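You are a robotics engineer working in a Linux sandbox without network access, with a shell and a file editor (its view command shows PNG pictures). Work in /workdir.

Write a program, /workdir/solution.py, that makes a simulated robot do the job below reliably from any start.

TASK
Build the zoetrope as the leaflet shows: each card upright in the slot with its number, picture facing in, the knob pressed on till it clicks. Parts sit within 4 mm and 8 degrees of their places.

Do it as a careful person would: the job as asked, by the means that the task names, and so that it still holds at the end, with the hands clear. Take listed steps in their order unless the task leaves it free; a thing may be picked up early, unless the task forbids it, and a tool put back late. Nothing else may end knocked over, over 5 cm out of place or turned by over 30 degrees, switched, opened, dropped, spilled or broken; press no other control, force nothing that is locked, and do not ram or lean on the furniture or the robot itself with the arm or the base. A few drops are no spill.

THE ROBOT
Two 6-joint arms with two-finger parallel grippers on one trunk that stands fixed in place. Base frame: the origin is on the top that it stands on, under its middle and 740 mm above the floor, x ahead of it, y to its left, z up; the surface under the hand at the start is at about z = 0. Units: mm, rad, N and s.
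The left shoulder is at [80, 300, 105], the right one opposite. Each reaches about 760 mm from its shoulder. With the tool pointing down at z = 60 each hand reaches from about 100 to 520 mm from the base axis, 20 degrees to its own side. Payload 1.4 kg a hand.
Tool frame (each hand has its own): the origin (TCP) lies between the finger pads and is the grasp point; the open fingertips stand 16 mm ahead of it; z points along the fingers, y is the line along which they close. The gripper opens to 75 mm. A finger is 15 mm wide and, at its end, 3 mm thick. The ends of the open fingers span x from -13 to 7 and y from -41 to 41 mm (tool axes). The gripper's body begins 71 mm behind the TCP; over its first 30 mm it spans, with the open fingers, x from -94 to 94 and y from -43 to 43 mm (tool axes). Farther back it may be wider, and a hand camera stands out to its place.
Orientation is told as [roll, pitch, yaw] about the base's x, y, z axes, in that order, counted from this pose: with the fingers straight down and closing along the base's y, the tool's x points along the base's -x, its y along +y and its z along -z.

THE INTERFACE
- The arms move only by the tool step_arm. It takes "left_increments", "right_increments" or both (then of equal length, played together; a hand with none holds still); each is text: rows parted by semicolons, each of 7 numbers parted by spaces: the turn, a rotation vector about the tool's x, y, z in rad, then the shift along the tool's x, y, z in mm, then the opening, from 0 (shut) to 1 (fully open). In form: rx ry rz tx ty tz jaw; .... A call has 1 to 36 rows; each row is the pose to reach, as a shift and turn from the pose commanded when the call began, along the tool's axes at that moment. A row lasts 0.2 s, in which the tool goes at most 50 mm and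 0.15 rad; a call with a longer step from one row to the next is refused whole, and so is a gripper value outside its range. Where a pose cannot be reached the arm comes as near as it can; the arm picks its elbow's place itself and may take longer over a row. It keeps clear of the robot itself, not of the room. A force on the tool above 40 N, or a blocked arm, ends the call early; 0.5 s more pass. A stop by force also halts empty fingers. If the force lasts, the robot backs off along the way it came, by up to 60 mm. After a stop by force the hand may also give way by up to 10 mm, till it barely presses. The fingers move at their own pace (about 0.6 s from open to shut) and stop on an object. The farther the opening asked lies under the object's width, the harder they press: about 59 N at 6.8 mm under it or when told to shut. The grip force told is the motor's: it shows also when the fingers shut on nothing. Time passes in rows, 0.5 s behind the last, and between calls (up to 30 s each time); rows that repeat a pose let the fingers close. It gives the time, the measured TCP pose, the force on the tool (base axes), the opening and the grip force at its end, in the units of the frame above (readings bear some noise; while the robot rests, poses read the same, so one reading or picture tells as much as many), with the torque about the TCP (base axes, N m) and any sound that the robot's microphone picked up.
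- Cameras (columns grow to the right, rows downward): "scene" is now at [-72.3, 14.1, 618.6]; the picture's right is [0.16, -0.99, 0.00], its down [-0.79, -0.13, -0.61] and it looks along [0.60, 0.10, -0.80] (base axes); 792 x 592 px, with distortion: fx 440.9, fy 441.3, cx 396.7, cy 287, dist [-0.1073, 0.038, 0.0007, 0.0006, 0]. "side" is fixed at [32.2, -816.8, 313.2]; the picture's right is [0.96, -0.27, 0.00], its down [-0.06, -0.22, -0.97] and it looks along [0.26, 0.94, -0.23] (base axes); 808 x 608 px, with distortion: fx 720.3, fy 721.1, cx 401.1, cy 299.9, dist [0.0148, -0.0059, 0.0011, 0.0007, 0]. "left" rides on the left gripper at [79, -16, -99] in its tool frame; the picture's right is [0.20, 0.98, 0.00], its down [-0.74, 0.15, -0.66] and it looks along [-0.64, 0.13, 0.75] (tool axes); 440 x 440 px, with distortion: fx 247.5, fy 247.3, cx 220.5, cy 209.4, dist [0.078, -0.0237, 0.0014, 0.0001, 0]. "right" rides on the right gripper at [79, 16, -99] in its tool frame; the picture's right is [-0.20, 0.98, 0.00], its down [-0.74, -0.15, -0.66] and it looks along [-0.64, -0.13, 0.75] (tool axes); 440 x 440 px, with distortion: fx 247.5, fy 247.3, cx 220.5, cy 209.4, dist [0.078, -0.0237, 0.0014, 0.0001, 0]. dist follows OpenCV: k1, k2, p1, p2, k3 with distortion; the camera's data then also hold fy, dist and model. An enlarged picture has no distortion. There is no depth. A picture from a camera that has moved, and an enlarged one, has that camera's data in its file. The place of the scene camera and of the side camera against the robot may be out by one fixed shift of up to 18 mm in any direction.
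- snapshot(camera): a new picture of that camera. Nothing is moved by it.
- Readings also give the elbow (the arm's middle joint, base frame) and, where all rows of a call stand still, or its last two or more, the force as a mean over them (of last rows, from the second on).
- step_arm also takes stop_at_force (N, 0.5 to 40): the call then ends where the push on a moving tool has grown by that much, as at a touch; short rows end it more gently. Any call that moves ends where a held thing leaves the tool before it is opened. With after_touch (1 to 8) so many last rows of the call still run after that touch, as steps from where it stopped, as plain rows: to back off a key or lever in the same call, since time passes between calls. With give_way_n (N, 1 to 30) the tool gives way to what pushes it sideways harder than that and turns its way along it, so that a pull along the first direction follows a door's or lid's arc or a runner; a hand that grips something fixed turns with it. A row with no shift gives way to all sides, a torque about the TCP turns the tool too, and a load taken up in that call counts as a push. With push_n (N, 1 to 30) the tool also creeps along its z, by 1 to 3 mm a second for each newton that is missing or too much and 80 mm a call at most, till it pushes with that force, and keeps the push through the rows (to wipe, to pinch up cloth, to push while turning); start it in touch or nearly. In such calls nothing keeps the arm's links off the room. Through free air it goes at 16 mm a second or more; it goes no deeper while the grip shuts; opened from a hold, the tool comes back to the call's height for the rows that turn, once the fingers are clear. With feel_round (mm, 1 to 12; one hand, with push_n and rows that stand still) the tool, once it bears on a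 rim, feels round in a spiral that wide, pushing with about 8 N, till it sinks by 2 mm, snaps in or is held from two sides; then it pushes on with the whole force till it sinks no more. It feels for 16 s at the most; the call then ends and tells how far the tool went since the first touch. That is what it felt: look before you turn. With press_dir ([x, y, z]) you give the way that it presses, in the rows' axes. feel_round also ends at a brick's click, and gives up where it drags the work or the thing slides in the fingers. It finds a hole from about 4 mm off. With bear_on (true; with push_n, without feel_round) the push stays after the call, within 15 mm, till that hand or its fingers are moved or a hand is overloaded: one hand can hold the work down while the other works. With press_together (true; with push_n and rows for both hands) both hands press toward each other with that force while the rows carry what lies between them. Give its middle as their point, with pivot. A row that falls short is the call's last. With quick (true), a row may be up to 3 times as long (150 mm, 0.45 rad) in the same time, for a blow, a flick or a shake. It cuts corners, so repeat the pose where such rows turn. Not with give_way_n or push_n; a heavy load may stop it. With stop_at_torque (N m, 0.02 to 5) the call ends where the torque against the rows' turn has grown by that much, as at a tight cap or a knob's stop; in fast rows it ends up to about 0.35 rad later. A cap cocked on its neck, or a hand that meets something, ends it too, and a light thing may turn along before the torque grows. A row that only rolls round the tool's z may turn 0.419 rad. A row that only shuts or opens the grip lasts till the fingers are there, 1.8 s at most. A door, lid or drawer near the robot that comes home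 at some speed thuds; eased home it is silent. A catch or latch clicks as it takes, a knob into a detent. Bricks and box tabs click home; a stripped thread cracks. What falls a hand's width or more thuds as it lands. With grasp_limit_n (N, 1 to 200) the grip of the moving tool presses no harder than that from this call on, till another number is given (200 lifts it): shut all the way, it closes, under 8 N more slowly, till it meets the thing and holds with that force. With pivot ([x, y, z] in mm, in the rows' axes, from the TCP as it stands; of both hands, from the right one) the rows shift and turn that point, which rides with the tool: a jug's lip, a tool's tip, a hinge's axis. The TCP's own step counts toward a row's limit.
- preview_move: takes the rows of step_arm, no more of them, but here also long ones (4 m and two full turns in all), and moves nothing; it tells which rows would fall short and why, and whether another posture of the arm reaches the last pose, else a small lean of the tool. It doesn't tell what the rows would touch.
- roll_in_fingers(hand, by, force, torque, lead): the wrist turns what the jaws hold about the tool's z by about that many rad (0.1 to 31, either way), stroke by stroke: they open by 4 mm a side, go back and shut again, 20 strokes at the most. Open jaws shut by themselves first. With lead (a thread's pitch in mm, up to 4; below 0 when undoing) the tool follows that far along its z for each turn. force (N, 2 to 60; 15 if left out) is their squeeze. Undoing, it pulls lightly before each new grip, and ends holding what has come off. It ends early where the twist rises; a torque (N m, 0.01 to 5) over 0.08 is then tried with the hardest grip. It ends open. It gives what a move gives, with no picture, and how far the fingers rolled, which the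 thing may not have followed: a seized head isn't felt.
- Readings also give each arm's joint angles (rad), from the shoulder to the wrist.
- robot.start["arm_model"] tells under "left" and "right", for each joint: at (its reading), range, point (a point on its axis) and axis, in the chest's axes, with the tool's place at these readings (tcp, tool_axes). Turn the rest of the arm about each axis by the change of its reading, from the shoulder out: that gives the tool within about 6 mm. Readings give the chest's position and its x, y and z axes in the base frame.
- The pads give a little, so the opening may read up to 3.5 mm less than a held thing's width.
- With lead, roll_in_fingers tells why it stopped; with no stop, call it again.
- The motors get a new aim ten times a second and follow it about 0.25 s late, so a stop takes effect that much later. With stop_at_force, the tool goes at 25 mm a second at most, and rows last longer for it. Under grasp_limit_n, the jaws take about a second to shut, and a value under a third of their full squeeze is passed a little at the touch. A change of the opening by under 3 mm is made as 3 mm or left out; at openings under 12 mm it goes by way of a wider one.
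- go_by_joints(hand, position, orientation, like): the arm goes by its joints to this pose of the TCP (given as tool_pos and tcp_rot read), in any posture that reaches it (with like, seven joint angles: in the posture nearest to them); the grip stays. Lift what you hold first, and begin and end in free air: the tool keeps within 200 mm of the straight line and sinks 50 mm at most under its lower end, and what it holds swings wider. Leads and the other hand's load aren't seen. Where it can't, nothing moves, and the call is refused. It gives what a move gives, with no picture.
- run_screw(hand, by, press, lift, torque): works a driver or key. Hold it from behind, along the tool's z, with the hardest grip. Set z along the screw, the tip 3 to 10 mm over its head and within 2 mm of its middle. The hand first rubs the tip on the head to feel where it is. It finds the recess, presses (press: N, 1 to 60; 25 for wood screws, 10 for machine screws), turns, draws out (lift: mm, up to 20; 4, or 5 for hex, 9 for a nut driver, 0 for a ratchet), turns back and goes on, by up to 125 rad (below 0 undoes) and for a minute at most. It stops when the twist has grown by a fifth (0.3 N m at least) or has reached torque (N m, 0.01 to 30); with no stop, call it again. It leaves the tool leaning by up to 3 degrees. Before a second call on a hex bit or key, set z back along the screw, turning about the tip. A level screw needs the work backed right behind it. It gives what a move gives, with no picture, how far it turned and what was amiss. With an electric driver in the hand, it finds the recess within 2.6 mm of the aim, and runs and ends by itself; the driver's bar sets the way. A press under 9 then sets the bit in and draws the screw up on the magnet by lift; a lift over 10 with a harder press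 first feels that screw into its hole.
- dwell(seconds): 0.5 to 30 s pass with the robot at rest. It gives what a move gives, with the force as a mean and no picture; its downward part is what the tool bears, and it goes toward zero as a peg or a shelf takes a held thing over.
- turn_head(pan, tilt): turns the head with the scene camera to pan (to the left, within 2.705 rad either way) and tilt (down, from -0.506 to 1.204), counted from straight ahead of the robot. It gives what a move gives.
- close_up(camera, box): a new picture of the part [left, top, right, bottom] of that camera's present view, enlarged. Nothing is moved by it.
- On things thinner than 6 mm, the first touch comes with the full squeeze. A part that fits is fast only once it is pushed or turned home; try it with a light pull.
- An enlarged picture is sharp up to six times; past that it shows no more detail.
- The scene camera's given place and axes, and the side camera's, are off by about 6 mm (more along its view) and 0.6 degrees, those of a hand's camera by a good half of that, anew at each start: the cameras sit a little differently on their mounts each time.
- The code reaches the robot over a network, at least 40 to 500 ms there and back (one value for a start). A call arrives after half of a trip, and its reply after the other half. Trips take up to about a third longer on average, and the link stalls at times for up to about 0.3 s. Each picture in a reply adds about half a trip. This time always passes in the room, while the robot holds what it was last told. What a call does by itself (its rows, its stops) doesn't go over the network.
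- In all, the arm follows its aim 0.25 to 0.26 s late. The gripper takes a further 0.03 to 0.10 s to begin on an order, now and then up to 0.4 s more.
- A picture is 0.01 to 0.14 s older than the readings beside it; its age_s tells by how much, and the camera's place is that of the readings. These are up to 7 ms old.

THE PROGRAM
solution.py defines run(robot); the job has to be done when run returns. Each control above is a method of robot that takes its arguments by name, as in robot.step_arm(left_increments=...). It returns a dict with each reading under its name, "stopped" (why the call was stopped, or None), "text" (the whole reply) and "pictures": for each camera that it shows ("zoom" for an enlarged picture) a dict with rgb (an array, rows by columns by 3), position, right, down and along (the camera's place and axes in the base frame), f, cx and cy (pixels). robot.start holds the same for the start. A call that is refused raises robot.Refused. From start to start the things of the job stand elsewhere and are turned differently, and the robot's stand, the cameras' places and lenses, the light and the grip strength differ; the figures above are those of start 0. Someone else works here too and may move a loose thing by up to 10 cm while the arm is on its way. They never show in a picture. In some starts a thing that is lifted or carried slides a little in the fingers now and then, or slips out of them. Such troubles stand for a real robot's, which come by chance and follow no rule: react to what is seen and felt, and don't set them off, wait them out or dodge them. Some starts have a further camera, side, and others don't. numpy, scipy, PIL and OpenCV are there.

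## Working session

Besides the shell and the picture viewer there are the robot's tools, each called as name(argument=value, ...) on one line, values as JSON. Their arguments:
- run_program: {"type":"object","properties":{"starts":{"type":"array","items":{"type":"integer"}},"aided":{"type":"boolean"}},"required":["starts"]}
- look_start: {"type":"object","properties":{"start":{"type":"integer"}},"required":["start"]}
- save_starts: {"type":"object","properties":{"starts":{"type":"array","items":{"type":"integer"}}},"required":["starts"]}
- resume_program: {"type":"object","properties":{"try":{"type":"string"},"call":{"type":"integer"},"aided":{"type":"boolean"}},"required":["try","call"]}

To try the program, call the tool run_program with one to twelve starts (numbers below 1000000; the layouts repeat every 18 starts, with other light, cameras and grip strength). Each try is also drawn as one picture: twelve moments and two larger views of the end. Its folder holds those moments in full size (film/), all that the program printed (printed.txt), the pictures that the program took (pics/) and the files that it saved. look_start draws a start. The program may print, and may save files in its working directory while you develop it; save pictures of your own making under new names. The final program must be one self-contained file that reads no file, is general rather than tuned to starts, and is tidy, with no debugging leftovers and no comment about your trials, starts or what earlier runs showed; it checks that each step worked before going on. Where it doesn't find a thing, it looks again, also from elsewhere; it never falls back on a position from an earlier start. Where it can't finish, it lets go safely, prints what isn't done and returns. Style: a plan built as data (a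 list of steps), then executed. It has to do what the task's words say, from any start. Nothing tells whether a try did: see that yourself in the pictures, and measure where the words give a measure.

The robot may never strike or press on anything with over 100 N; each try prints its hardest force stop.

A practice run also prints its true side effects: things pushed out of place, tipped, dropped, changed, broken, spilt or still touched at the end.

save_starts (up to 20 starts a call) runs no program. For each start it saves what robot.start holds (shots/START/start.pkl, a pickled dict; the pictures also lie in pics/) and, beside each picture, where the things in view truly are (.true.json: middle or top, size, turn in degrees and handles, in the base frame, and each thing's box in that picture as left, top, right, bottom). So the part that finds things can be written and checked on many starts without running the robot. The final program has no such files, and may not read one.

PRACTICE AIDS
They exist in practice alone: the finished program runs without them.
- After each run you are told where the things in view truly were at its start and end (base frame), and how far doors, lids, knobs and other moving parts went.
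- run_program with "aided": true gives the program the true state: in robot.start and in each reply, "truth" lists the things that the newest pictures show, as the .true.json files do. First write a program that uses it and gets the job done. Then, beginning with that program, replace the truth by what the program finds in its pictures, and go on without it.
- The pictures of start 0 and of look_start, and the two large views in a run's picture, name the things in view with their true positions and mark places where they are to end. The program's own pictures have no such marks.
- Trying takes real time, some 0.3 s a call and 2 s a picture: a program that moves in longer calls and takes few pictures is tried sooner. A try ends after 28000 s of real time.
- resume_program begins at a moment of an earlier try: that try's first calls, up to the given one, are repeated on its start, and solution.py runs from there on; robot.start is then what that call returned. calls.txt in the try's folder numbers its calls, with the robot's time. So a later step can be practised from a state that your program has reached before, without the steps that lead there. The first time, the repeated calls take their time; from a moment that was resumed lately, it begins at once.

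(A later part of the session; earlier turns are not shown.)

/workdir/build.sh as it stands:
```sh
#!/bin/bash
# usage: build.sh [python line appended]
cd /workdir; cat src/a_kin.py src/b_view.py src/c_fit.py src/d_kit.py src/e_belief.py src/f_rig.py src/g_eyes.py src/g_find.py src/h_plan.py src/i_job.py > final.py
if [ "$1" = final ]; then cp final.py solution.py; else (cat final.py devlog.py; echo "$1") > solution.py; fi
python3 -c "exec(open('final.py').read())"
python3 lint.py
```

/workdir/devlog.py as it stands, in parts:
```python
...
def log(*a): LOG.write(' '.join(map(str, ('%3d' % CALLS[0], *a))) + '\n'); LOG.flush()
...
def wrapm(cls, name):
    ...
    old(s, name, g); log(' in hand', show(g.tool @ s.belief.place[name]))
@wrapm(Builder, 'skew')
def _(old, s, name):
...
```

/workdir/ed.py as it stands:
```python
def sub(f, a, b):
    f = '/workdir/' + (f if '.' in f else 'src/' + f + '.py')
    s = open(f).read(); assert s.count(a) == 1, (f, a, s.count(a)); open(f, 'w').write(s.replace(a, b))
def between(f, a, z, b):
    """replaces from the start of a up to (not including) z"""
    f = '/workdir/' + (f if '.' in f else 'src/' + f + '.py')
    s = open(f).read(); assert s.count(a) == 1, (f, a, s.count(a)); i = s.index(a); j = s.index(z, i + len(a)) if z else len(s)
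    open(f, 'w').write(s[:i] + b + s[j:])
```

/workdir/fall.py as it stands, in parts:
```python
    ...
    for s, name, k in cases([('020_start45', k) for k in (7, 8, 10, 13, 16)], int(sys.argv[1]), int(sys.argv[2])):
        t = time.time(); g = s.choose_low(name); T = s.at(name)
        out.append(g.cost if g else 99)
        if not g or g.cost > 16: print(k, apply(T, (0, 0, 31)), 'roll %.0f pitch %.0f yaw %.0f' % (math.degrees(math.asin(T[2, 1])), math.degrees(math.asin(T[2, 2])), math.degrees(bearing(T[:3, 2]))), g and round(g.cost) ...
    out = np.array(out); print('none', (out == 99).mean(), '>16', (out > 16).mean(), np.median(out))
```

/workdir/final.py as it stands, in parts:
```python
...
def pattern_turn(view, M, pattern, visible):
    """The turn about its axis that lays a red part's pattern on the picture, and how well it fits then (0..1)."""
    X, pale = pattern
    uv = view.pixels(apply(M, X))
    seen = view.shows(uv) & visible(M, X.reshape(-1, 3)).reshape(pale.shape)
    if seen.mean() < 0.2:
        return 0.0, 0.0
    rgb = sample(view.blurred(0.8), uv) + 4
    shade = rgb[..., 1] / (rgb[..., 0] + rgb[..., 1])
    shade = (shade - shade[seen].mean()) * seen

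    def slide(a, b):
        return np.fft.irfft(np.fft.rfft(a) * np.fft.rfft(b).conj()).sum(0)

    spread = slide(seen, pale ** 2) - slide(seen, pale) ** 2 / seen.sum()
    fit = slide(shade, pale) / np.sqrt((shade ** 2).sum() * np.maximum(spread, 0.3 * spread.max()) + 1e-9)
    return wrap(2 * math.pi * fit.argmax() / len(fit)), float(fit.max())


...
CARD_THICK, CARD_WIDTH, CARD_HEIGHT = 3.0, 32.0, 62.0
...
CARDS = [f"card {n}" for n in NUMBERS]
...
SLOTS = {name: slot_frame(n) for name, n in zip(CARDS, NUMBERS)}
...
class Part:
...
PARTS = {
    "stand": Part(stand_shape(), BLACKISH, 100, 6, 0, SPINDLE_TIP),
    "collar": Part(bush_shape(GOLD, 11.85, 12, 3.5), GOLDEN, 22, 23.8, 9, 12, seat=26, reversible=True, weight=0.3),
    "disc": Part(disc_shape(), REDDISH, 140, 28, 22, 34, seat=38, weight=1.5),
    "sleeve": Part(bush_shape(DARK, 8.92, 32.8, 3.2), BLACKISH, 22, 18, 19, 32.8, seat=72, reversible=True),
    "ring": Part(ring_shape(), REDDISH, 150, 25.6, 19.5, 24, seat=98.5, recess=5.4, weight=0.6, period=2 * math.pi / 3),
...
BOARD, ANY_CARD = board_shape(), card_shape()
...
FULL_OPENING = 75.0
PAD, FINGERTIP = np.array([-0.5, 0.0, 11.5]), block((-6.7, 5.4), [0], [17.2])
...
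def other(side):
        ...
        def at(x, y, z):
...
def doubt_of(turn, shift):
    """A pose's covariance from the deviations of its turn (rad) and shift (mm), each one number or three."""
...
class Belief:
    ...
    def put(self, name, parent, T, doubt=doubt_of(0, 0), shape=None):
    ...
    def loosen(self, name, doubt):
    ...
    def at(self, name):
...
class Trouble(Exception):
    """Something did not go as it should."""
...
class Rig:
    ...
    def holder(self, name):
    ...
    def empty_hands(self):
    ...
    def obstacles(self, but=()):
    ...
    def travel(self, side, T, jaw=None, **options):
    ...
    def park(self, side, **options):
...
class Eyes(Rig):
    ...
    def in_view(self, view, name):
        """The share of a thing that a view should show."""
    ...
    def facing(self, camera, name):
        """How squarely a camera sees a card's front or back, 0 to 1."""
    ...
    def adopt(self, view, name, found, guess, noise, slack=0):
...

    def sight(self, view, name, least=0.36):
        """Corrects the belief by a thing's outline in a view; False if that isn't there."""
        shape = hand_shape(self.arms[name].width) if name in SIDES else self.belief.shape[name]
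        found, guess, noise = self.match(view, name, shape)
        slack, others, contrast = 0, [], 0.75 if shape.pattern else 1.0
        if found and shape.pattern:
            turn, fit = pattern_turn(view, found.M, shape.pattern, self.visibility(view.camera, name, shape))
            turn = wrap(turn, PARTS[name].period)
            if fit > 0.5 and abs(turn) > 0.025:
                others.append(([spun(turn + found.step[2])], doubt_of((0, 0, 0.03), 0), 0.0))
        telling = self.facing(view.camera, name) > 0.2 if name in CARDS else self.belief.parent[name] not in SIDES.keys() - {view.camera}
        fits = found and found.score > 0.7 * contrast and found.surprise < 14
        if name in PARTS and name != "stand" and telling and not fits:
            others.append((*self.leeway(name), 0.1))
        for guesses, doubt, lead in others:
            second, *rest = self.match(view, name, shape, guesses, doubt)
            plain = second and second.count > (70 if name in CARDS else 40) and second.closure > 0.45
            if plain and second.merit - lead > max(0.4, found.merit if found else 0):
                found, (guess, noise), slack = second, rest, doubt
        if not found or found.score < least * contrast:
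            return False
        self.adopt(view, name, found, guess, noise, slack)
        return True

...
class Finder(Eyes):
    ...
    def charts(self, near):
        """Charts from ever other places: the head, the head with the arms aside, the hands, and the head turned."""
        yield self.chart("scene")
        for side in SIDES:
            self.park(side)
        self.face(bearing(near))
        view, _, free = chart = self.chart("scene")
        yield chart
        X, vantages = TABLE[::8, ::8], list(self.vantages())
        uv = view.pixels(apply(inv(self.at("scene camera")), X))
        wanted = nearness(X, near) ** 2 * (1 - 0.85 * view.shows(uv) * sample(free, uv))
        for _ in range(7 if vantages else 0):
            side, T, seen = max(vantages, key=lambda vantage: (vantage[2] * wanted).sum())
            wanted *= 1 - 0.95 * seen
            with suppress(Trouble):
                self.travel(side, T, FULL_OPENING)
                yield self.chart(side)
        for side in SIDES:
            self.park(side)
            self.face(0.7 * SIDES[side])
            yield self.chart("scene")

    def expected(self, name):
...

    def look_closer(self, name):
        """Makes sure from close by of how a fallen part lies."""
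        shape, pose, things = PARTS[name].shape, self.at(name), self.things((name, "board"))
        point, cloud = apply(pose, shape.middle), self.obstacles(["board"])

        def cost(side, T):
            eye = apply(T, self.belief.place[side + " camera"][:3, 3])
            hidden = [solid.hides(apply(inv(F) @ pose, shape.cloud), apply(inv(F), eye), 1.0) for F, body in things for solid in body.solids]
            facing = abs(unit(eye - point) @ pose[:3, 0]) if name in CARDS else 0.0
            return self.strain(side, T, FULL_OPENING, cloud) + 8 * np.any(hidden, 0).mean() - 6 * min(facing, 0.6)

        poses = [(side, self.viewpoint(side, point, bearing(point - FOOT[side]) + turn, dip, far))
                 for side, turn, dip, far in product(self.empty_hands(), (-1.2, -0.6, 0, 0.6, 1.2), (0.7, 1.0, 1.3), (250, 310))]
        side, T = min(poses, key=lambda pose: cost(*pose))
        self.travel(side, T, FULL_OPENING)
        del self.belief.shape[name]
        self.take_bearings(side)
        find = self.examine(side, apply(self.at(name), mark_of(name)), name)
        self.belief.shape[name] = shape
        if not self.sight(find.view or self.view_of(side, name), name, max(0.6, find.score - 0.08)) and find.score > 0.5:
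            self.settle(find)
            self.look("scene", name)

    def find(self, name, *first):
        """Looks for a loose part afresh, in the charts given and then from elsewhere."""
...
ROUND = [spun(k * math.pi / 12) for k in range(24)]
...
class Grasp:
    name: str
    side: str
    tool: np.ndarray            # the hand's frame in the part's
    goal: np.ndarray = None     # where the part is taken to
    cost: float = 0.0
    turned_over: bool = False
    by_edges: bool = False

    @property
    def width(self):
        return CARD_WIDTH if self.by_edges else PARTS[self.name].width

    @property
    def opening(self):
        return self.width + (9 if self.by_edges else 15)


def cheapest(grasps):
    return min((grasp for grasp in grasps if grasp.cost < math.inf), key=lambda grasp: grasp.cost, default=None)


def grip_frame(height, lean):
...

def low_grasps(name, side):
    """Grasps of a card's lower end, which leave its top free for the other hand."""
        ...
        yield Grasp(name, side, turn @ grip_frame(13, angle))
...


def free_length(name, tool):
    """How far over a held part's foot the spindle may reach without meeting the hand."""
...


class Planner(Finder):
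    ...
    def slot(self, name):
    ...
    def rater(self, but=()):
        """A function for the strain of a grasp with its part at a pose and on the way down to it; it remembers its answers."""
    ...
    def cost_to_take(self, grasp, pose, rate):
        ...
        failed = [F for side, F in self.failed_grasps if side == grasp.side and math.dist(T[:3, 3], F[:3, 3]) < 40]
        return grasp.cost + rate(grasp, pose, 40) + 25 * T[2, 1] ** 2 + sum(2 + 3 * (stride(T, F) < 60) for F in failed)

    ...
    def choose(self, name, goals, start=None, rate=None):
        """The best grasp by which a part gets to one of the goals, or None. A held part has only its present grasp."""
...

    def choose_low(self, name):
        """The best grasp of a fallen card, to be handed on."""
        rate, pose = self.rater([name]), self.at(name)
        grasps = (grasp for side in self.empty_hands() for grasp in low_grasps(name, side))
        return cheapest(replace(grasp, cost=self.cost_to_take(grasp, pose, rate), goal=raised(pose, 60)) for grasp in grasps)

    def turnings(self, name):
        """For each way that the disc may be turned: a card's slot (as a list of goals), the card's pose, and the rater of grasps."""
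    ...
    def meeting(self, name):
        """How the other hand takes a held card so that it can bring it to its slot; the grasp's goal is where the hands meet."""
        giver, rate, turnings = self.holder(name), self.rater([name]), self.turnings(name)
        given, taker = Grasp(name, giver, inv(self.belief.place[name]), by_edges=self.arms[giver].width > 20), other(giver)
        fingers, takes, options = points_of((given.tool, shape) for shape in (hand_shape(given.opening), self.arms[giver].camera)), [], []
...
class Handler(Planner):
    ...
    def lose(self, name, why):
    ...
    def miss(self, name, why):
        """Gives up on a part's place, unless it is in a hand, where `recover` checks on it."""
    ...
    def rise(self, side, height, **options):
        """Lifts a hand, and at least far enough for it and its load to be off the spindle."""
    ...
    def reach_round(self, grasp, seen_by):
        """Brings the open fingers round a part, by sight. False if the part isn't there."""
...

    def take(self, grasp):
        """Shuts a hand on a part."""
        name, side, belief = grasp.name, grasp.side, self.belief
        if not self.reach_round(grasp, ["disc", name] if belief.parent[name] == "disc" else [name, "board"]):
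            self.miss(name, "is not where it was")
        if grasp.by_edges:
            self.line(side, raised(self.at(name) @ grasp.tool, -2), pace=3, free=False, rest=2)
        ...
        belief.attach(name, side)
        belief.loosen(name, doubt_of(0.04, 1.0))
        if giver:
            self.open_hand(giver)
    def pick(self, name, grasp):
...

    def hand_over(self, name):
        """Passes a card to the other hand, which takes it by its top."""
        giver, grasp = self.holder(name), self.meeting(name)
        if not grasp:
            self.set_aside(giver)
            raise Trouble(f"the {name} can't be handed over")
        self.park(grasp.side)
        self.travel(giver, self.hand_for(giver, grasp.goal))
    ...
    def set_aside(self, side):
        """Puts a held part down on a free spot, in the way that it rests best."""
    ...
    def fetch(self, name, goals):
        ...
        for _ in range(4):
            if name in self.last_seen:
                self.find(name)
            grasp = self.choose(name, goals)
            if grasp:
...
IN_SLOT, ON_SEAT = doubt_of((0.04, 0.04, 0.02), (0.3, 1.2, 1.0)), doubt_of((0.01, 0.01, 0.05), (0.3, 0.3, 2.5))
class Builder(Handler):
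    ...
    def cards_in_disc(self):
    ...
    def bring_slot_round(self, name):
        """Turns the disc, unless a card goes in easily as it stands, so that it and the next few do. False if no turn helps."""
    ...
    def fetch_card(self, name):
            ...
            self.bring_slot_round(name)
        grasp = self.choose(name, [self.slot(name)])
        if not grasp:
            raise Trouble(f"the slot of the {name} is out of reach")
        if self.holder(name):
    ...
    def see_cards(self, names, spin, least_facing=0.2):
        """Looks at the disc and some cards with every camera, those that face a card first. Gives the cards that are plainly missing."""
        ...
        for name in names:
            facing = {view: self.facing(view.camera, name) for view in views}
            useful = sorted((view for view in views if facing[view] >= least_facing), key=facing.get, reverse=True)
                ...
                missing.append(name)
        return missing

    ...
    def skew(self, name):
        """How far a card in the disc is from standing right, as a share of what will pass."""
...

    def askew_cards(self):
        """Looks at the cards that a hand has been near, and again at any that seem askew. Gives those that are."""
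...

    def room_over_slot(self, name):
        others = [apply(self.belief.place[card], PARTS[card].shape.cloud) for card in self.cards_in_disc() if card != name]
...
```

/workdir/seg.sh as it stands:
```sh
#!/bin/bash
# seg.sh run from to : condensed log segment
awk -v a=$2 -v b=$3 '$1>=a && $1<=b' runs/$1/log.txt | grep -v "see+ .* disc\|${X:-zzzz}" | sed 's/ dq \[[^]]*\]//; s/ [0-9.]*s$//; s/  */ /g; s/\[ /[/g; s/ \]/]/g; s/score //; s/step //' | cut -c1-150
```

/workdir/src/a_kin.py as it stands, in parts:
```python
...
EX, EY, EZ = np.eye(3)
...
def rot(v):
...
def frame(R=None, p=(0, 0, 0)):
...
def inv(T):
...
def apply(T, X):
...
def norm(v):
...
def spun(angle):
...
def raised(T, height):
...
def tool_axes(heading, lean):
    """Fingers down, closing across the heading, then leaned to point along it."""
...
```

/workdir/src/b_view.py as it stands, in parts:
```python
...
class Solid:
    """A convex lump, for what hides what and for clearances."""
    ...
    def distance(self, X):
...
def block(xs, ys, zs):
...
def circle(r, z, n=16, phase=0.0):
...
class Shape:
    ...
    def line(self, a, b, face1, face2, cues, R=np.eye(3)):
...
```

```bash
cd /workdir && cat > e4.py <<'EOF'
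from ed import *
between('h_plan', 'def low_grasps(name, side):', 'def free_length', '''def any_grasps(name, side, pose):
    """Grasps of a fallen card. Those of its lower end cost less, since they leave its top free for the other hand."""
    for turn, angle, (height, way) in product(ROUND[6::12], np.radians(range(-90, 91, 15)), ((13, math.pi), (49, 0))):
        yield Grasp(name, side, turn @ grip_frame(height, way + angle), cost=height / 8)
    s = math.copysign(1, pose[2, 0])
    slope = math.atan2(s * pose[2, 1], s * pose[2, 0])
    rolls = {round(share * slope, 1) for share in (0, 0.5, 1) if abs(share * slope) < 0.7}
    for turn, lean, roll, height in product(ROUND[::12], np.radians(range(-72, 73, 12)), rolls, range(7, 56, 8)):
        tool = spun(roll) @ frame(rot(EY * s * math.pi / 2), EZ * height) @ turn @ grip_frame(0, lean)
        reach = CARD_THICK / 2 + CARD_WIDTH / 2 * abs(math.sin(roll)) + apply(grip_frame(0, lean), FINGERTIP)[:, 2].min()
        cost = 3 + 8 * lean ** 2 + 5 * roll ** 2 + abs(height - 15) / 10 + 3 * (height > 25)
        yield Grasp(name, side, frame(None, -s * reach * spun(roll)[:3, 0]) @ tool, cost=cost, by_edges=True)


''')
sub('h_plan', 'for grasp in low_grasps(name, side))', 'for grasp in any_grasps(name, side, pose))')
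EOF
python3 e4.py && ./build.sh "" && (python3 fall.py 12 0 > /tmp/a.txt & python3 fall.py 12 1 > /tmp/b.txt; wait; tail -n 22 /tmp/a.txt; tail -n 1 /tmp/b.txt)
```

```text
2316 lines; longest 152
7 [400.8 -34.2  15.9] roll 10 pitch 3 yaw 66 None 0.3s
7 [334.2 -52.5  11.2] roll 0 pitch -0 yaw -22 None 0.2s
7 [ 382.4 -111.8   15.9] roll 17 pitch -0 yaw -108 None 0.3s
7 [416.4 -90.4  11.2] roll 0 pitch 0 yaw -104 None 0.2s
7 [387.1 -45.3  15.3] roll 14 pitch -0 yaw 50 None 0.2s
7 [404.6 -16.   16. ] roll 18 pitch -0 yaw 35 None 0.3s
8 [326.  -61.1  11.2] roll 0 pitch -0 yaw -35 None 0.2s
8 [339.  -21.5  18. ] roll -14 pitch 5 yaw -1 None 0.4s
8 [ 255.3 -156.2   18.1] roll 26 pitch -0 yaw -9 None 0.7s
8 [365.  -56.6  11.2] roll -0 pitch 0 yaw 18 None 0.1s
10 [ 262.7 -286.7   15.9] roll 17 pitch 0 yaw 37 None 0.3s
10 [ 334.2 -141.7   15.8] roll 17 pitch 0 yaw 94 None 0.6s
10 [ 310.4 -108.3   11.2] roll 0 pitch -0 yaw 117 None 0.3s
10 [ 316.9 -113.2   11.2] roll -0 pitch -0 yaw 145 None 0.2s
13 [299.5 -34.4  11. ] roll 0 pitch -0 yaw 154 18 0.2s
16 [371.5 -57.   11.1] roll 0 pitch -0 yaw -176 None 0.1s
none 0.25 >16 0.26666666666666666 10.226823201324576
none 0.18333333333333332 >16 0.2833333333333333 9.080273436970687
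```

```bash
cd /workdir && cat > e5.py <<'EOF'
from ed import *
between('h_plan', '    by_edges: bool = False', 'def cheapest', '''    presses: bool = False       # the fingers are shut and only bear on the part

    @property
    def width(self):
        return round(np.abs(self.tool[:2, 1]) @ (CARD_THICK, CARD_WIDTH), 1) if self.name in CARDS else PARTS[self.name].width

    @property
    def by_edges(self):
        return self.name in CARDS and self.width > 20

    @property
    def opening(self):
        return 0.0 if self.presses else self.width + (9 if self.by_edges else 15)


''')
sub('h_plan', ', cost=cost, by_edges=True)', ''', cost=cost)


def presses_on(name, side, pose):
    """Ways to bear with the fingertips on the upper face of a fallen card."""
    for turn, (lean, aside) in product(ROUND[::2], ((0, 0), (0.3, 0), (-0.3, 0), (-0.6, 0), (0, 0.5), (0, -0.5))):
        R = turn[:3, :3] @ rot(EX * aside) @ tool_axes(0, lean)
        tip = min(FINGERTIP @ R.T, key=lambda corner: corner[2]) if lean else R @ FINGERTIP.mean(0)
        for point in block([math.copysign(CARD_THICK / 2, pose[2, 0])], (-10, 0, 10), (8, 20, 31, 42, 54)):
            cost = 5 * (lean ** 2 + aside ** 2) + abs(point[1]) / 6 + abs(point[2] - CARD_HEIGHT / 2) / 15
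            yield Grasp(name, side, inv(pose) @ frame(R, apply(pose, point) - tip), cost=cost, presses=True)''')
sub('h_plan', '+ 25 * T[2, 1] ** 2 +', '+ 25 * T[2, 1] ** 2 * (not grasp.presses) +')
sub('h_plan', 'inv(self.belief.place[name]), by_edges=self.arms[giver].width > 20), other', 'inv(self.belief.place[name])), other')
sub('h_plan', 'def choose_low(self, name):', 'def choose_any(self, name):')
sub('h_plan', '''    def turnings(self, name):''', '''    def choose_drag(self, name):
        """How to draw a fallen card more into the open with the fingertips, or None."""
        pose, rate = self.at(name), self.rater([name])
        corners, cloud = apply(pose, ANY_CARD.solids[0].corners), self.obstacles([name, "board"])
        shadow, ground = Solid([(x, y, z) for x, y, _ in corners for z in (-999, 999)]), corners[:, 2].min()
        cloud = cloud[(shadow.distance(cloud) < 130) & (cloud[:, 2] > ground + 3)]
        low = cloud[cloud[:, 2] < ground + 14]

        def room(shift):
            way = [shadow.distance(low - share * shift).min(initial=2) for share in np.linspace(0, 1, 12)]
            return (shadow.distance(cloud - shift) - 0.3 * (cloud[:, 2] - ground)).min(initial=25) + 3 * (min(way) - way[0])

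        presses = (grasp for side in self.empty_hands() for grasp in presses_on(name, side, pose))
        presses = sorted((replace(grasp, cost=self.cost_to_take(grasp, pose, rate)) for grasp in presses), key=lambda grasp: grasp.cost)
        shifts = {(x, y, 0): room((x, y, 0)) - far / 20 for far in (25, 45, 65) for x, y, _ in circle(far, 0, 24)}
        for shift in sorted(shifts, key=shifts.get, reverse=True)[:16]:
            way = [frame(None, np.multiply(shift, share)) @ pose for share in (0.25, 0.5, 0.75, 1)]
            grasp = cheapest(replace(g, cost=g.cost + max(rate(g, T, 0) for T in way), goal=way[-1]) for g in presses[:40])
            if grasp and grasp.cost < 30:
                return grasp
        return None

    def turnings(self, name):''')
sub('i_job', '''        belief.loosen(name, doubt_of(0.04, 1.0))
        if giver:''', '''        belief.loosen(name, doubt_of(0.04, 1.0) * (6 if grasp.by_edges else 1))
        if giver:''')
sub('i_job', '''    def take(self, grasp):
        """Shuts a hand on a part."""
        name, side, belief = grasp.name, grasp.side, self.belief
        if not self.reach_round(grasp, ["disc", name] if belief.parent[name] == "disc" else [name, "board"]):
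            self.miss(name, "is not where it was")
''', '''    def reach_for(self, grasp):
        name = grasp.name
        if not self.reach_round(grasp, ["disc", name] if self.belief.parent[name] == "disc" else [name, "board"]):
            self.miss(name, "is not where it was")

    def take(self, grasp):
        """Shuts a hand on a part."""
        name, side, belief = grasp.name, grasp.side, self.belief
        self.reach_for(grasp)
''')
sub('i_job', '''    def hand_over(self, name):
        """Passes a card to the other hand, which takes it by its top."""
        giver, grasp = self.holder(name), self.meeting(name)
        if not grasp:
            self.set_aside(giver)
            raise Trouble(f"the {name} can't be handed over")
''', '''    def drag(self, grasp):
        """Draws a fallen card along under the fingertips; where it ends has to be seen afresh."""
        name, side = grasp.name, grasp.side
        shift = (grasp.goal - self.at(name))[:3, 3]
        self.failed_grasps.append((side, self.at(name) @ grasp.tool))
        self.park(other(side))
        self.reach_for(grasp)
        start = raised(self.at(name) @ grasp.tool, -4)
        sink = apply(self.at(name) @ grasp.tool, FINGERTIP)[:, 2].min() - apply(self.at(name), ANY_CARD.cloud)[:, 2].min() - CARD_THICK
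        self.last_seen[name] = self.at(name)[:3, 3] + shift
        self.line(side, start, frame(None, shift - min(sink, 7) * EZ) @ start, pace=4, free=False)
        self.rise(side, 45, pace=14, free=False)

    def hand_over(self, name):
        """Passes a card to the other hand, which takes it by its top. If that can't be, it is laid in the open to be taken anew."""
        giver, grasp = self.holder(name), self.meeting(name)
        if not grasp:
            return self.set_aside(giver)
''')
between('i_job', '''        if name in self.last_seen:
            self.find(name)
        held_low''', '''        grasp = self.choose(name, [self.slot(name)])
        if not grasp:
            raise''', '''        for _ in range(8):
            if name in self.last_seen:
                self.find(name)
            held = self.holder(name) and Grasp(name, self.holder(name), inv(self.belief.place[name]))
            if not (held and (held.by_edges or apply(held.tool, PAD)[2] < 35)) and self.bring_slot_round(name):
                break
            if held:
                self.hand_over(name)
                continue
            grasp = self.choose_any(name)
            drag = (not grasp or grasp.cost > 17) and self.choose_drag(name)
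            if drag:
                self.drag(drag)
            else:
                self.pick(name, grasp)
        else:
            raise Trouble(f"the {name} can't be got hold of")
''')
# second look at askew cards
between('g_find', '''    def look_closer(self, name):''', '''        shape, pose, things =''', '''    def go_to_see(self, name):
        """Takes an empty hand to where its camera has a good view of a part. Gives that hand."""
''')
sub('g_find', '''        self.travel(side, T, FULL_OPENING)
        del self.belief.shape[name]
''', '''        self.travel(side, T, FULL_OPENING)
        return side

    def look_closer(self, name):
        """Makes sure from close by of how a fallen part lies."""
        side, shape = self.go_to_see(name), self.belief.shape.pop(name)
''')
sub('g_eyes', '''    def sight(self, view, name, least=0.36):
        """Corrects the belief by a thing's outline in a view; False if that isn't there."""''', '''    def sight(self, view, name, least=0.36, may_have_moved=True):
        """Corrects the belief by a thing's outline in a view. Gives how well that fits (0..1), and 0 if it isn't there."""''')
sub('g_eyes', 'and telling and not fits', 'and may_have_moved and telling and not fits')
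sub('g_eyes', '''            return False
        self.adopt(view, name, found, guess, noise, slack)
        return True''', '''            return 0.0
        self.adopt(view, name, found, guess, noise, slack)
        return found.score''')
between('i_job', '''            facing = {view:''', '''        return missing''', '''            worth = {view: self.facing(view.camera, name) * self.in_view(view, name) ** 2 for view in views}
            useful, fit = [view for view in views if self.facing(view.camera, name) >= least_facing], 0.0
            for view in sorted(useful, key=worth.get, reverse=True):
                fit = max(fit, self.sight(view, name, 0.45, may_have_moved=fit < 0.7))
            if not fit and any(self.in_view(view, name) > 0.6 for view in useful):
                missing.append(name)
''')
between('i_job', '''    def askew_cards(self):''', '''    def room_over_slot''', '''    def suspects(self, names):
        """Those of some cards that seem askew in their slots, and those that seem to be gone."""
        for name in names:
            self.belief.put(name, "disc", SLOTS[name], IN_SLOT)
        missing = self.see_cards(names, 0.03) if names else []
        return [name for name in names if self.skew(name) > 1], missing

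    def askew_cards(self):
        """Looks at the cards that a hand has been near, and from close by at any that seem wrong. Gives those that are askew."""
        askew, missing = self.suspects([name for name in self.cards_in_disc() if name in self.disturbed])
        self.disturbed = {*askew, *missing}
        for name in askew + missing:
            self.go_to_see(name)
            askew, missing = self.suspects([name])
            if missing:
                self.lose(name, "is not in its slot")
            if not askew:
                self.disturbed.remove(name)
        return sorted(self.disturbed)

''')
sub('devlog.py', "@wrapm(Builder, 'skew')", """@wrapm(Handler, 'drag')
def _(old, s, g):
    log('DRAG', g.name, g.side, 'cost %.1f' % g.cost, 'at', apply(g.tool, FINGERTIP.mean(0)), 'by', (g.goal - s.at(g.name))[:3, 3], 'tool z', (s.at(g.name) @ g.tool)[:3, 2]); old(s, g)
@wrapm(Builder, 'skew')""")
sub('fall.py', 'g = s.choose_low(name); T', 'g = s.choose_any(name); d = (not g or g.cost > 17) and s.choose_drag(name); T')
sub('fall.py', "g and round(g.cost), '", "g and round(g.cost), d and (round(d.cost), (d.goal - T)[:2, 3].round().tolist()), '")
EOF
python3 e5.py && ./build.sh "" && (python3 fall.py 12 0 > /tmp/a.txt & python3 fall.py 12 1 > /tmp/b.txt; wait; tail -n 22 /tmp/a.txt; grep "None None" /tmp/b.txt)
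```

```text
2390 lines; longest 152Traceback (most recent call last):
  File "/workdir/fall.py", line 37, in <module>
    t = time.time(); g = s.choose_any(name); d = (not g or g.cost > 17) and s.choose_drag(name); T = s.at(name)
                                                                            ~~~~~~~~~~~~~^^^^^^
  File "<string>", line 1707, in choose_drag
  File "<string>", line 1702, in room
TypeError: can't multiply sequence by non-int of type 'numpy.float64'
Traceback (most recent call last):
  File "/workdir/fall.py", line 37, in <module>
    t = time.time(); g = s.choose_any(name); d = (not g or g.cost > 17) and s.choose_drag(name); T = s.at(name)
                                                                            ~~~~~~~~~~~~~^^^^^^
  File "<string>", line 1707, in choose_drag
  File "<string>", line 1702, in room
TypeError: can't multiply sequence by non-int of type 'numpy.float64'
```

```bash
cd /workdir && python3 - <<'EOF'
from ed import *
between('h_plan', '        shifts = {(x, y, 0)', '            grasp = cheapest(replace(g, cost=g.cost + max', '''        shifts = np.vstack([circle(far, 0, 24) for far in (25, 45, 65)])
        for shift in sorted(shifts, key=lambda shift: norm(shift) / 20 - room(shift))[:16]:
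            way = [frame(None, share * shift) @ pose for share in (0.25, 0.5, 0.75, 1)]
''')
EOF
./build.sh "" && (python3 fall.py 12 0 > /tmp/a.txt & python3 fall.py 12 1 > /tmp/b.txt; wait; tail -n 22 /tmp/a.txt; grep "None None" /tmp/b.txt)
```

```text
2390 lines; longest 152
7 [400.8 -34.2  15.9] roll 10 pitch 3 yaw 66 None (9, [63.0, 17.0]) 1.7s
7 [334.2 -52.5  11.2] roll 0 pitch -0 yaw -22 None (9, [-22.0, -12.0]) 2.4s
7 [ 382.4 -111.8   15.9] roll 17 pitch -0 yaw -108 None (6, [24.0, 6.0]) 2.3s
7 [416.4 -90.4  11.2] roll 0 pitch 0 yaw -104 None (6, [-12.0, -22.0]) 2.1s
7 [387.1 -45.3  15.3] roll 14 pitch -0 yaw 50 None (9, [43.0, -12.0]) 1.9s
7 [404.6 -16.   16. ] roll 18 pitch -0 yaw 35 None None 3.1s
8 [326.  -61.1  11.2] roll 0 pitch -0 yaw -35 None (9, [-24.0, -6.0]) 2.5s
8 [339.  -21.5  18. ] roll -14 pitch 5 yaw -1 None None 4.5s
8 [ 255.3 -156.2   18.1] roll 26 pitch -0 yaw -9 None (6, [-63.0, -17.0]) 3.0s
8 [365.  -56.6  11.2] roll -0 pitch 0 yaw 18 None (19, [45.0, 0.0]) 2.7s
10 [ 262.7 -286.7   15.9] roll 17 pitch 0 yaw 37 None (6, [-63.0, -17.0]) 2.2s
10 [ 334.2 -141.7   15.8] roll 17 pitch 0 yaw 94 None (7, [-22.0, 39.0]) 2.6s
10 [ 310.4 -108.3   11.2] roll 0 pitch -0 yaw 117 None (5, [-6.0, 24.0]) 2.7s
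10 [ 316.9 -113.2   11.2] roll -0 pitch -0 yaw 145 None (5, [-12.0, 43.0]) 2.5s
13 [299.5 -34.4  11. ] roll 0 pitch -0 yaw 154 18 (7, [-65.0, 0.0]) 2.5s
16 [371.5 -57.   11.1] roll 0 pitch -0 yaw -176 None (14, [-63.0, -17.0]) 2.1s
none 0.25 >16 0.26666666666666666 10.22113999882206
8 [351.2 -28.2  17.7] roll 2 pitch 11 yaw 68 None None 3.9s
8 [346.9 -34.7  17. ] roll -8 pitch 7 yaw 112 None None 4.4s
```

```bash
cd /workdir && ./build.sh "LAST=20; DROPS={c: 0.2 + 0.55 * np.random.default_rng().random() for c in CARDS}"
```

```text
2390 lines; longest 152
```

run_program(starts=[0,6,10,13], aided=true)

```text
start 0: the program ran to its end; ended at 134 s after 116 calls; force stops 0; side effects: none; picture: runs/021_start0/film.png
truly, at the start (base frame, mm): bearing collar middle [144.0, 96.0, 6.0], turned -127.0 degrees; slotted disc middle [237.0, 359.0, 27.0], turned 148.0 degrees; spacer sleeve middle [509.0, 364.0, 26.0], turned 141.0 degrees; picture card middle [260.0, -105.0, 41.0], turned -90.0 degrees; picture card middle [260.0, -177.0, 41.0], turned -90.0 degrees; picture card middle [260.0, -249.0, 41.0], turned -90.0 degrees; picture card middle [260.0, -321.0, 41.0], turned -90.0 degrees; picture card middle [355.0, -105.0, 41.0], turned -90.0 degrees; picture card middle [355.0, -177.0, 41.0], turned -90.0 degrees; picture card middle [355.0, -249.0, 41.0], turned -90.0 degrees; picture card middle [355.0, -321.0, 41.0], turned -90.0 degrees; picture card middle [450.0, -105.0, 41.0], turned -90.0 degrees; picture card middle [450.0, -177.0, 41.0], turned -90.0 degrees; picture card middle [450.0, -249.0, 41.0], turned -90.0 degrees; picture card middle [450.0, -321.0, 41.0], turned -90.0 degrees; top ring middle [435.0, 220.0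, 22.0], turned -90.0 degrees
truly, at the end (base frame, mm): slotted disc middle [360.0, 30.0, 65.0], turned 60.0 degrees; spacer sleeve middle [360.0, 30.0, 98.0], turned 96.0 degrees; picture card middle [260.0, -105.0, 41.0], turned -90.0 degrees; picture card middle [260.0, -177.0, 41.0], turned -90.0 degrees; picture card middle [260.0, -249.0, 41.0], turned -90.0 degrees; picture card middle [260.0, -321.0, 41.0], turned -90.0 degrees; picture card middle [355.0, -105.0, 41.0], turned -90.0 degrees; picture card middle [355.0, -177.0, 41.0], turned -90.0 degrees; picture card middle [355.0, -249.0, 41.0], turned -90.0 degrees; picture card middle [355.0, -321.0, 41.0], turned -90.0 degrees; picture card middle [450.0, -105.0, 41.0], turned -90.0 degrees; picture card middle [450.0, -177.0, 41.0], turned -90.0 degrees; picture card middle [450.0, -249.0, 41.0], turned -90.0 degrees; picture card middle [450.0, -321.0, 41.0], turned -90.0 degrees; top ring middle [435.0, 220.0, 22.0], turned -90.0 degrees; thrust washer middle [250.0, 140.0, 21.0], turned -90.0 degrees

start 6: the program ran to its end; ended at 173 s after 134 calls; force stops 0; side effects: none; picture: runs/021_start6/film.png
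truly, at the start (base frame, mm): bearing collar middle [110.0, -97.0, 6.0], turned -166.0 degrees; slotted disc middle [217.0, 152.0, 27.0], turned 130.0 degrees; spacer sleeve middle [432.0, 189.0, 26.0], turned 111.0 degrees; picture card middle [260.0, -305.0, 41.0], turned -90.0 degrees; picture card middle [260.0, -377.0, 41.0], turned -90.0 degrees; picture card middle [260.0, -449.0, 41.0], turned -90.0 degrees; picture card middle [260.0, -521.0, 41.0], turned -90.0 degrees; picture card middle [355.0, -305.0, 41.0], turned -90.0 degrees; picture card middle [355.0, -377.0, 41.0], turned -90.0 degrees; picture card middle [355.0, -449.0, 41.0], turned -90.0 degrees; picture card middle [355.0, -521.0, 41.0], turned -90.0 degrees; picture card middle [450.0, -305.0, 41.0], turned -90.0 degrees; picture card middle [450.0, -377.0, 41.0], turned -90.0 degrees; picture card middle [450.0, -449.0, 41.0], turned -90.0 degrees; picture card middle [450.0, -521.0, 41.0], turned -90.0 degrees; top ring middle [435.0, 20.0, 22.0], turned -90.0 degrees
truly, at the end (base frame, mm): bearing collar middle [360.0, -170.0, 42.0], turned 164.0 degrees; slotted disc middle [360.0, -170.0, 65.0], turned 75.0 degrees; spacer sleeve middle [360.0, -170.0, 98.0], turned 77.0 degrees; picture card middle [260.0, -305.0, 41.0], turned -90.0 degrees; picture card middle [260.0, -377.0, 41.0], turned -90.0 degrees; picture card middle [260.0, -449.0, 41.0], turned -90.0 degrees; picture card middle [260.0, -521.0, 41.0], turned -90.0 degrees; picture card middle [355.0, -305.0, 41.0], turned -90.0 degrees; picture card middle [355.0, -377.0, 41.0], turned -90.0 degrees; picture card middle [355.0, -449.0, 41.0], turned -90.0 degrees; picture card middle [355.0, -521.0, 41.0],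 turned -90.0 degrees; picture card middle [450.0, -305.0, 41.0], turned -90.0 degrees; picture card middle [450.0, -377.0, 41.0], turned -90.0 degrees; picture card middle [450.0, -449.0, 41.0], turned -90.0 degrees; picture card middle [450.0, -521.0, 41.0], turned -90.0 degrees; top ring middle [435.0, 20.0, 22.0], turned -90.0 degrees

start 10: the program ran to its end; ended at 229 s after 196 calls; force stops 0; side effects: none; picture: runs/021_start10/film.png
truly, at the start (base frame, mm): bearing collar middle [139.0, 412.0, 6.0], turned 115.0 degrees; slotted disc middle [216.0, 593.0, 27.0], turned -53.0 degrees; spacer sleeve middle [493.0, 554.0, 26.0], turned -36.0 degrees; picture card middle [260.0, 95.0, 41.0], turned -90.0 degrees; picture card middle [260.0, 23.0, 41.0], turned -90.0 degrees; picture card middle [260.0, -49.0, 41.0], turned -90.0 degrees; picture card middle [260.0, -121.0, 41.0], turned -90.0 degrees; picture card middle [355.0, 95.0, 41.0], turned -90.0 degrees; picture card middle [355.0, 23.0, 41.0], turned -90.0 degrees; picture card middle [355.0, -49.0, 41.0], turned -90.0 degrees; picture card middle [355.0, -121.0, 41.0], turned -90.0 degrees; picture card middle [450.0, 95.0, 41.0], turned -90.0 degrees; picture card middle [450.0, 23.0, 41.0], turned -90.0 degrees; picture card middle [450.0, -49.0, 41.0], turned -90.0 degrees; picture card middle [450.0, -121.0, 41.0], turned -90.0 degrees; top ring middle [435.0, 420.0, 22.0], turned -90.0 degrees
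truly, at the end (base frame, mm): bearing collar middle [360.0, 230.0, 42.0], turned -15.0 degrees; slotted disc middle [360.0, 230.0, 65.0], turned -135.0 degrees; spacer sleeve middle [360.0, 230.0, 98.0], turned -82.0 degrees; picture card middle [260.0, 95.0, 41.0], turned -90.0 degrees; picture card middle [260.0, 23.0, 41.0], turned -90.0 degrees; picture card middle [260.0, -49.0, 41.0], turned -90.0 degrees; picture card middle [260.0, -121.0, 41.0], turned -90.0 degrees; picture card middle [355.0, 95.0, 41.0], turned -90.0 degrees; picture card middle [355.0, 23.0, 41.0], turned -90.0 degrees; picture card middle [355.0, -49.0, 41.0], turned -90.0 degrees; picture card middle [355.0, -121.0, 41.0], turned -90.0 degrees; picture card middle [450.0, 95.0, 41.0], turned -90.0 degrees; picture card middle [450.0, 23.0, 41.0], turned -90.0 degrees; picture card middle [450.0, -49.0, 41.0], turned -90.0 degrees; picture card middle [450.0, -121.0, 41.0], turned -90.0 degrees; top ring middle [435.0, 420.0, 22.0], turned -90.0 degrees

start 13: the program ran to its end; ended at 122 s after 81 calls; force stops 0; side effects: none; picture: runs/021_start13/film.png
truly, at the start (base frame, mm): bearing collar middle [35.0, 153.0, 6.0], turned -59.0 degrees; slotted disc middle [231.0, 365.0, 27.0], turned 63.0 degrees; spacer sleeve middle [403.0, 302.0, 26.0], turned 20.0 degrees; picture card middle [210.0, -155.0, 41.0], turned -90.0 degrees; picture card middle [210.0, -227.0, 41.0], turned -90.0 degrees; picture card middle [210.0, -299.0, 41.0], turned -90.0 degrees; picture card middle [210.0, -371.0, 41.0], turned -90.0 degrees; picture card middle [305.0, -155.0, 41.0], turned -90.0 degrees; picture card middle [305.0, -227.0, 41.0], turned -90.0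 degrees; picture card middle [305.0, -299.0, 41.0], turned -90.0 degrees; picture card middle [305.0, -371.0, 41.0], turned -90.0 degrees; picture card middle [400.0, -155.0, 41.0], turned -90.0 degrees; picture card middle [400.0, -227.0, 41.0], turned -90.0 degrees; picture card middle [400.0, -299.0, 41.0], turned -90.0 degrees; picture card middle [400.0, -371.0, 41.0], turned -90.0 degrees; top ring middle [385.0, 170.0, 22.0], turned -90.0 degrees
truly, at the end (base frame, mm): bearing collar middle [35.0, 153.0, 6.0], turned -59.0 degrees; slotted disc middle [231.0, 365.0, 27.0], turned 63.0 degrees; spacer sleeve middle [403.0, 302.0, 26.0], turned 20.0 degrees; picture card middle [210.0, -155.0, 41.0], turned -90.0 degrees; picture card middle [210.0, -227.0, 41.0], turned -90.0 degrees; picture card middle [210.0, -299.0, 41.0], turned -90.0 degrees; picture card middle [210.0, -371.0, 41.0], turned -90.0 degrees; picture card middle [305.0, -155.0, 41.0], turned -90.0 degrees; picture card middle [305.0, -227.0, 41.0], turned -90.0 degrees; picture card middle [305.0, -299.0, 41.0], turned -90.0 degrees; picture card middle [305.0, -371.0, 41.0], turned -90.0 degrees; picture card middle [400.0, -155.0, 41.0], turned -90.0 degrees; picture card middle [400.0, -227.0, 41.0], turned -90.0 degrees; picture card middle [400.0, -299.0, 41.0], turned -90.0 degrees; picture card middle [400.0, -371.0, 41.0], turned -90.0 degrees; top ring middle [385.0, 170.0, 22.0], turned -90.0 degrees
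put the collar on the spindle: the left arm stopped: out of reach
put the collar on the spindle: the left arm stopped: out of reach
put the collar on the spindle: the left arm stopped: out of reach
put the collar on the spindle: the left arm stopped: out of reach
put the collar on the spindle: the left arm stopped: out of reach
put the collar on the spindle: the left arm stopped: out of reach
put the collar on the spindle: the left arm stopped: out of reach
put the collar on the spindle: the left arm stopped: out of reach
Not done: put the collar on the spindle; put the disc on the spindle; put the sleeve on the spindle; stand car
```

```bash
cd /workdir && tail -4 runs/021_start0/log.txt | cut -c1-160; ./seg.sh 021_start13 38 56 | grep -v "  see\| see" | cut -c1-150; grep -m2 "TEXT.*reach" runs/021_start13/log.txt | cut -c1-420
```

```text
    if g: log('PICK', name, g.side, 'edges' * g.by_edges, 'cost %.1f lean %.0f' % (g.cost, math.degrees(math.pi - tilt(g.tool))), 'at', s.at(name)[:3, 3], 'q', 
                                    ~~~~~~~~^~~~~~~~~~~~
TypeError: can't multiply sequence by non-int of type 'numpy.bool'

 38 drive left by [58.5 -447.7 -67.3] short [1.2 0.3 -0.2] F [0.1, -0.9, 2.2] w 74.5
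 40 drive right by [51.5 410.3 -69.5] short [-0.9 0.3 -1.2] F [0.5, 0.4, 0.4] w 74.9
 41 SAVED 4 real 46 sim 38 cpu 6
 41 PICK collar left cost 12.0 lean 30 at [37. 153.8 -0.2] q [-1.4 -0.6 2.7 0.9 -0.5 -1.2] to [312.8 -18.9 35.7] [-0.9 0.2 1.9 0.5 0. 0.1]
 42 drive right by [-17.1 -4.2 -10.9] short [0.5 0.1 -0.7] F [0.2, 0.9, 2.8] w 74.9
 43 drive left by [-133.3 45.7 -141.5] short [-1.4 0.1 1.6] F [-0.3, -0.1, 0.0] w 38.6
 45 TEXT left hand out of reach, approached as far as the arm can: row 3 (row 3: the arm would meet the robot's body; short by 8.0 mm and 0.017 rad) [
 45 PRINT put the collar on the spindle: the left arm stopped: out of reach
 46 drive left by [0.2 -0.3 35.] short [1. 2.5 0.2] F [0.6, -0.6, -1.5] w 38.6
 47 PICK collar left cost 14.7 lean 25 at [37.2 154.9 -0.2] q [-1.5 -0.4 2.6 1.1 -0.5 -1.7] to [313.4 -17.4 35.7] [-0.9 0.3 1.8 0.6 0. 0.1]
 48 drive right by [112.2 -66.7 -1.2] short [-1.7 -0.3 -0.8] F [1.8, -0.2, 0.5] w 74.9
 49 drive left by [-1.3 5.2 -15.5] short [1. 0.6 1.3] F [-0.2, 1.4, -1.1] w 38.6
 51 TEXT left hand out of reach, approached as far as the arm can: row 3 (row 3: the arm would meet the robot's body; short by 5.0 mm and 0.0 rad) ['s
 51 PRINT put the collar on the spindle: the left arm stopped: out of reach
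 52 drive left by [0.2 -0.2 35.] short [-1.2 1. -1.] F [0.0, -0.4, -2.3] w 38.6
 53 PICK collar left cost 16.4 lean 25 at [37.5 155. -0.2] q [-1.9 -0.5 2.6 1. 0.4 1.4] to [313.6 -17.3 35.7] [-0.9 0.3 1.8 0.6 0. 0.1]
 55 drive left by [-6.2 11.5 -15.6] short [-2.4 3.3 -1.1] F [-0.8, 1.0, 1.2] w 38.6
 45 TEXT left hand out of reach, approached as far as the arm can: row 3 (row 3: the arm would meet the robot's body; short by 8.0 mm and 0.017 rad) ['stopped', 'text', 'left hand out of reach, approached as far as the arm can', 'pictures']
 51 TEXT left hand out of reach, approached as far as the arm can: row 3 (row 3: the arm would meet the robot's body; short by 5.0 mm and 0.0 rad) ['stopped', 'text', 'left hand out of reach, approached as far as the arm can', 'pictures']
```

```bash
cd /workdir && sed -i "s/'edges' \* g.by_edges/'edges' * bool(g.by_edges)/" devlog.py && grep "TEXT.*reach\|PICK" runs/021_start13/log.txt | sed 's/left hand out of reach, approached as far as the arm can: //; s/\[.stopped.*//; s/ to \[.*//' | cut -c1-130 | tail -12; grep -l preview *.py | head; python3 mont.py v/m.png 3 400 runs/021_start13/film/$(ls runs/021_start13/film | sed -n 8p) runs/021_start13/dbg/044.jpg runs/021_start13/dbg/050.jpg
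```

```text
 61 TEXT row 1 (row 1: the arm would meet the robot's body; short by 9.0 mm and 0.017 rad) 
 62 PICK collar left  cost 20.5 lean 20 at [ 37.5 155.   -0.2] q [-1.8 -0.6  2.7  0.8  0.2  0.7]
 63 TEXT row 1 (row 1: the arm would meet the robot's body; short by 5.0 mm and 0.087 rad) 
 64 TEXT row 1 (row 1: the arm would meet the robot's body; short by 9.0 mm and 0.017 rad) 
 65 PICK collar left  cost 23.0 lean 20 at [ 37.5 155.   -0.2] q [-1.3  0.1  2.3  1.1 -0.2  0.5]
 66 TEXT row 1 (row 1: the arm would meet the robot's body; short by 9.0 mm and 0.105 rad) 
 67 TEXT row 1 (row 1: the arm would meet the robot's body; short by 8.0 mm and 0.017 rad) 
 68 PICK collar left  cost 25.1 lean 20 at [ 37.5 155.   -0.2] q [-1.2 -0.   2.4  1.  -0.3  0.7]
 70 TEXT row 1 (row 1: the arm would meet the robot's body; short by 17.0 mm and 0.035 rad) 
 71 TEXT row 1 (row 1: the arm would meet the robot's body; short by 9.0 mm and 0.017 rad) 
 72 PICK collar left  cost 28.8 lean 30 at [ 37.5 155.   -0.2] q [-1.4 -0.6  2.7  0.9 -0.5 -1.2]
 76 TEXT row 3 (row 3: the arm would meet the robot's body; short by 10.0 mm and 0.0 rad) 
x5.py
x6.py
```

View /workdir/v/m.png

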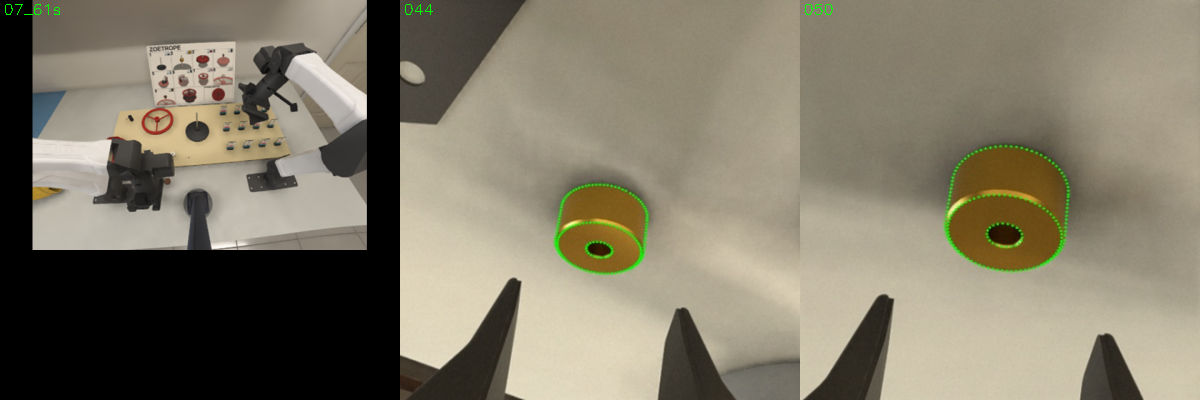

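```bash
cd /workdir && cat x6.py | head -60; ls runs | head -40 | tr '\n' ' '; ls runs/*/*.pkl | grep -v state_ | head
```

```text
def run(robot):
    rig = Rig(Counted(robot)); D = []; rng = np.random.default_rng(1)
    s = 'left'; arm = rig.arms[s]
    rig.take_aim(s, 40)
    try:
      for a0 in (0.5, -0.7, -1.5):
        T = frame(tool_axes(a0, .4), FOOT[s] + (250 * np.cos(a0), 250 * np.sin(a0), 70)); rig.travel(s, T)
        k = 0
        while k < (60 if a0 > -1 else 110):
            r, a, lean, h = rng.uniform(80, 330 if a0 < -1 else 250), a0 + rng.uniform(-.5, .5), rng.uniform(-.5, .8), rng.uniform(-1.3, 1.3)
            G = frame(tool_axes(a + h, lean), FOOT[s] + (r * np.cos(a), r * np.sin(a), rng.uniform(15, 60) - 105))
            if joint_margin(inverse(s, G)) < .03: continue
            V = frame(None, (max(0, 270 - r) * np.cos(a), max(0, 270 - r) * np.sin(a), 0)) @ G if a0 > -1 else raised(G, 60)
            if joint_margin(inverse(s, V)) < .03: continue
            k += 1; t = robot.preview_move(left_increments=arm.row(V, 75) + ';' + arm.row(G, 75))['text']; D.append((V, G, t))
    except Exception: log(traceback.format_exc())
    pickle.dump(D, open('prev.pkl', 'wb')); log(time.time() - T0)
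002_start0 003_start0 004_start0 004_start3 005_start1 006_start0 007_start0 008_start0 009_start0 010_start0 011_start0 012_start0 013_start1 013_start2 013_start4 013_start6 014_start10 014_start11 014_start4 014_start6 015_start10 015_start11 015_start4 015_start6 016_start24 016_start28 016_start30 016_start31 017_start0 017_start1 017_start10 017_start3 018_start41 018_start43 018_start44 018_start45 019_start5 020_start41 020_start43 020_start44 runs/004_start0/rec.pkl
runs/004_start3/rec.pkl
runs/005_start1/rec.pkl
runs/006_start0/end.pkl
runs/008_start0/prev.pkl
```

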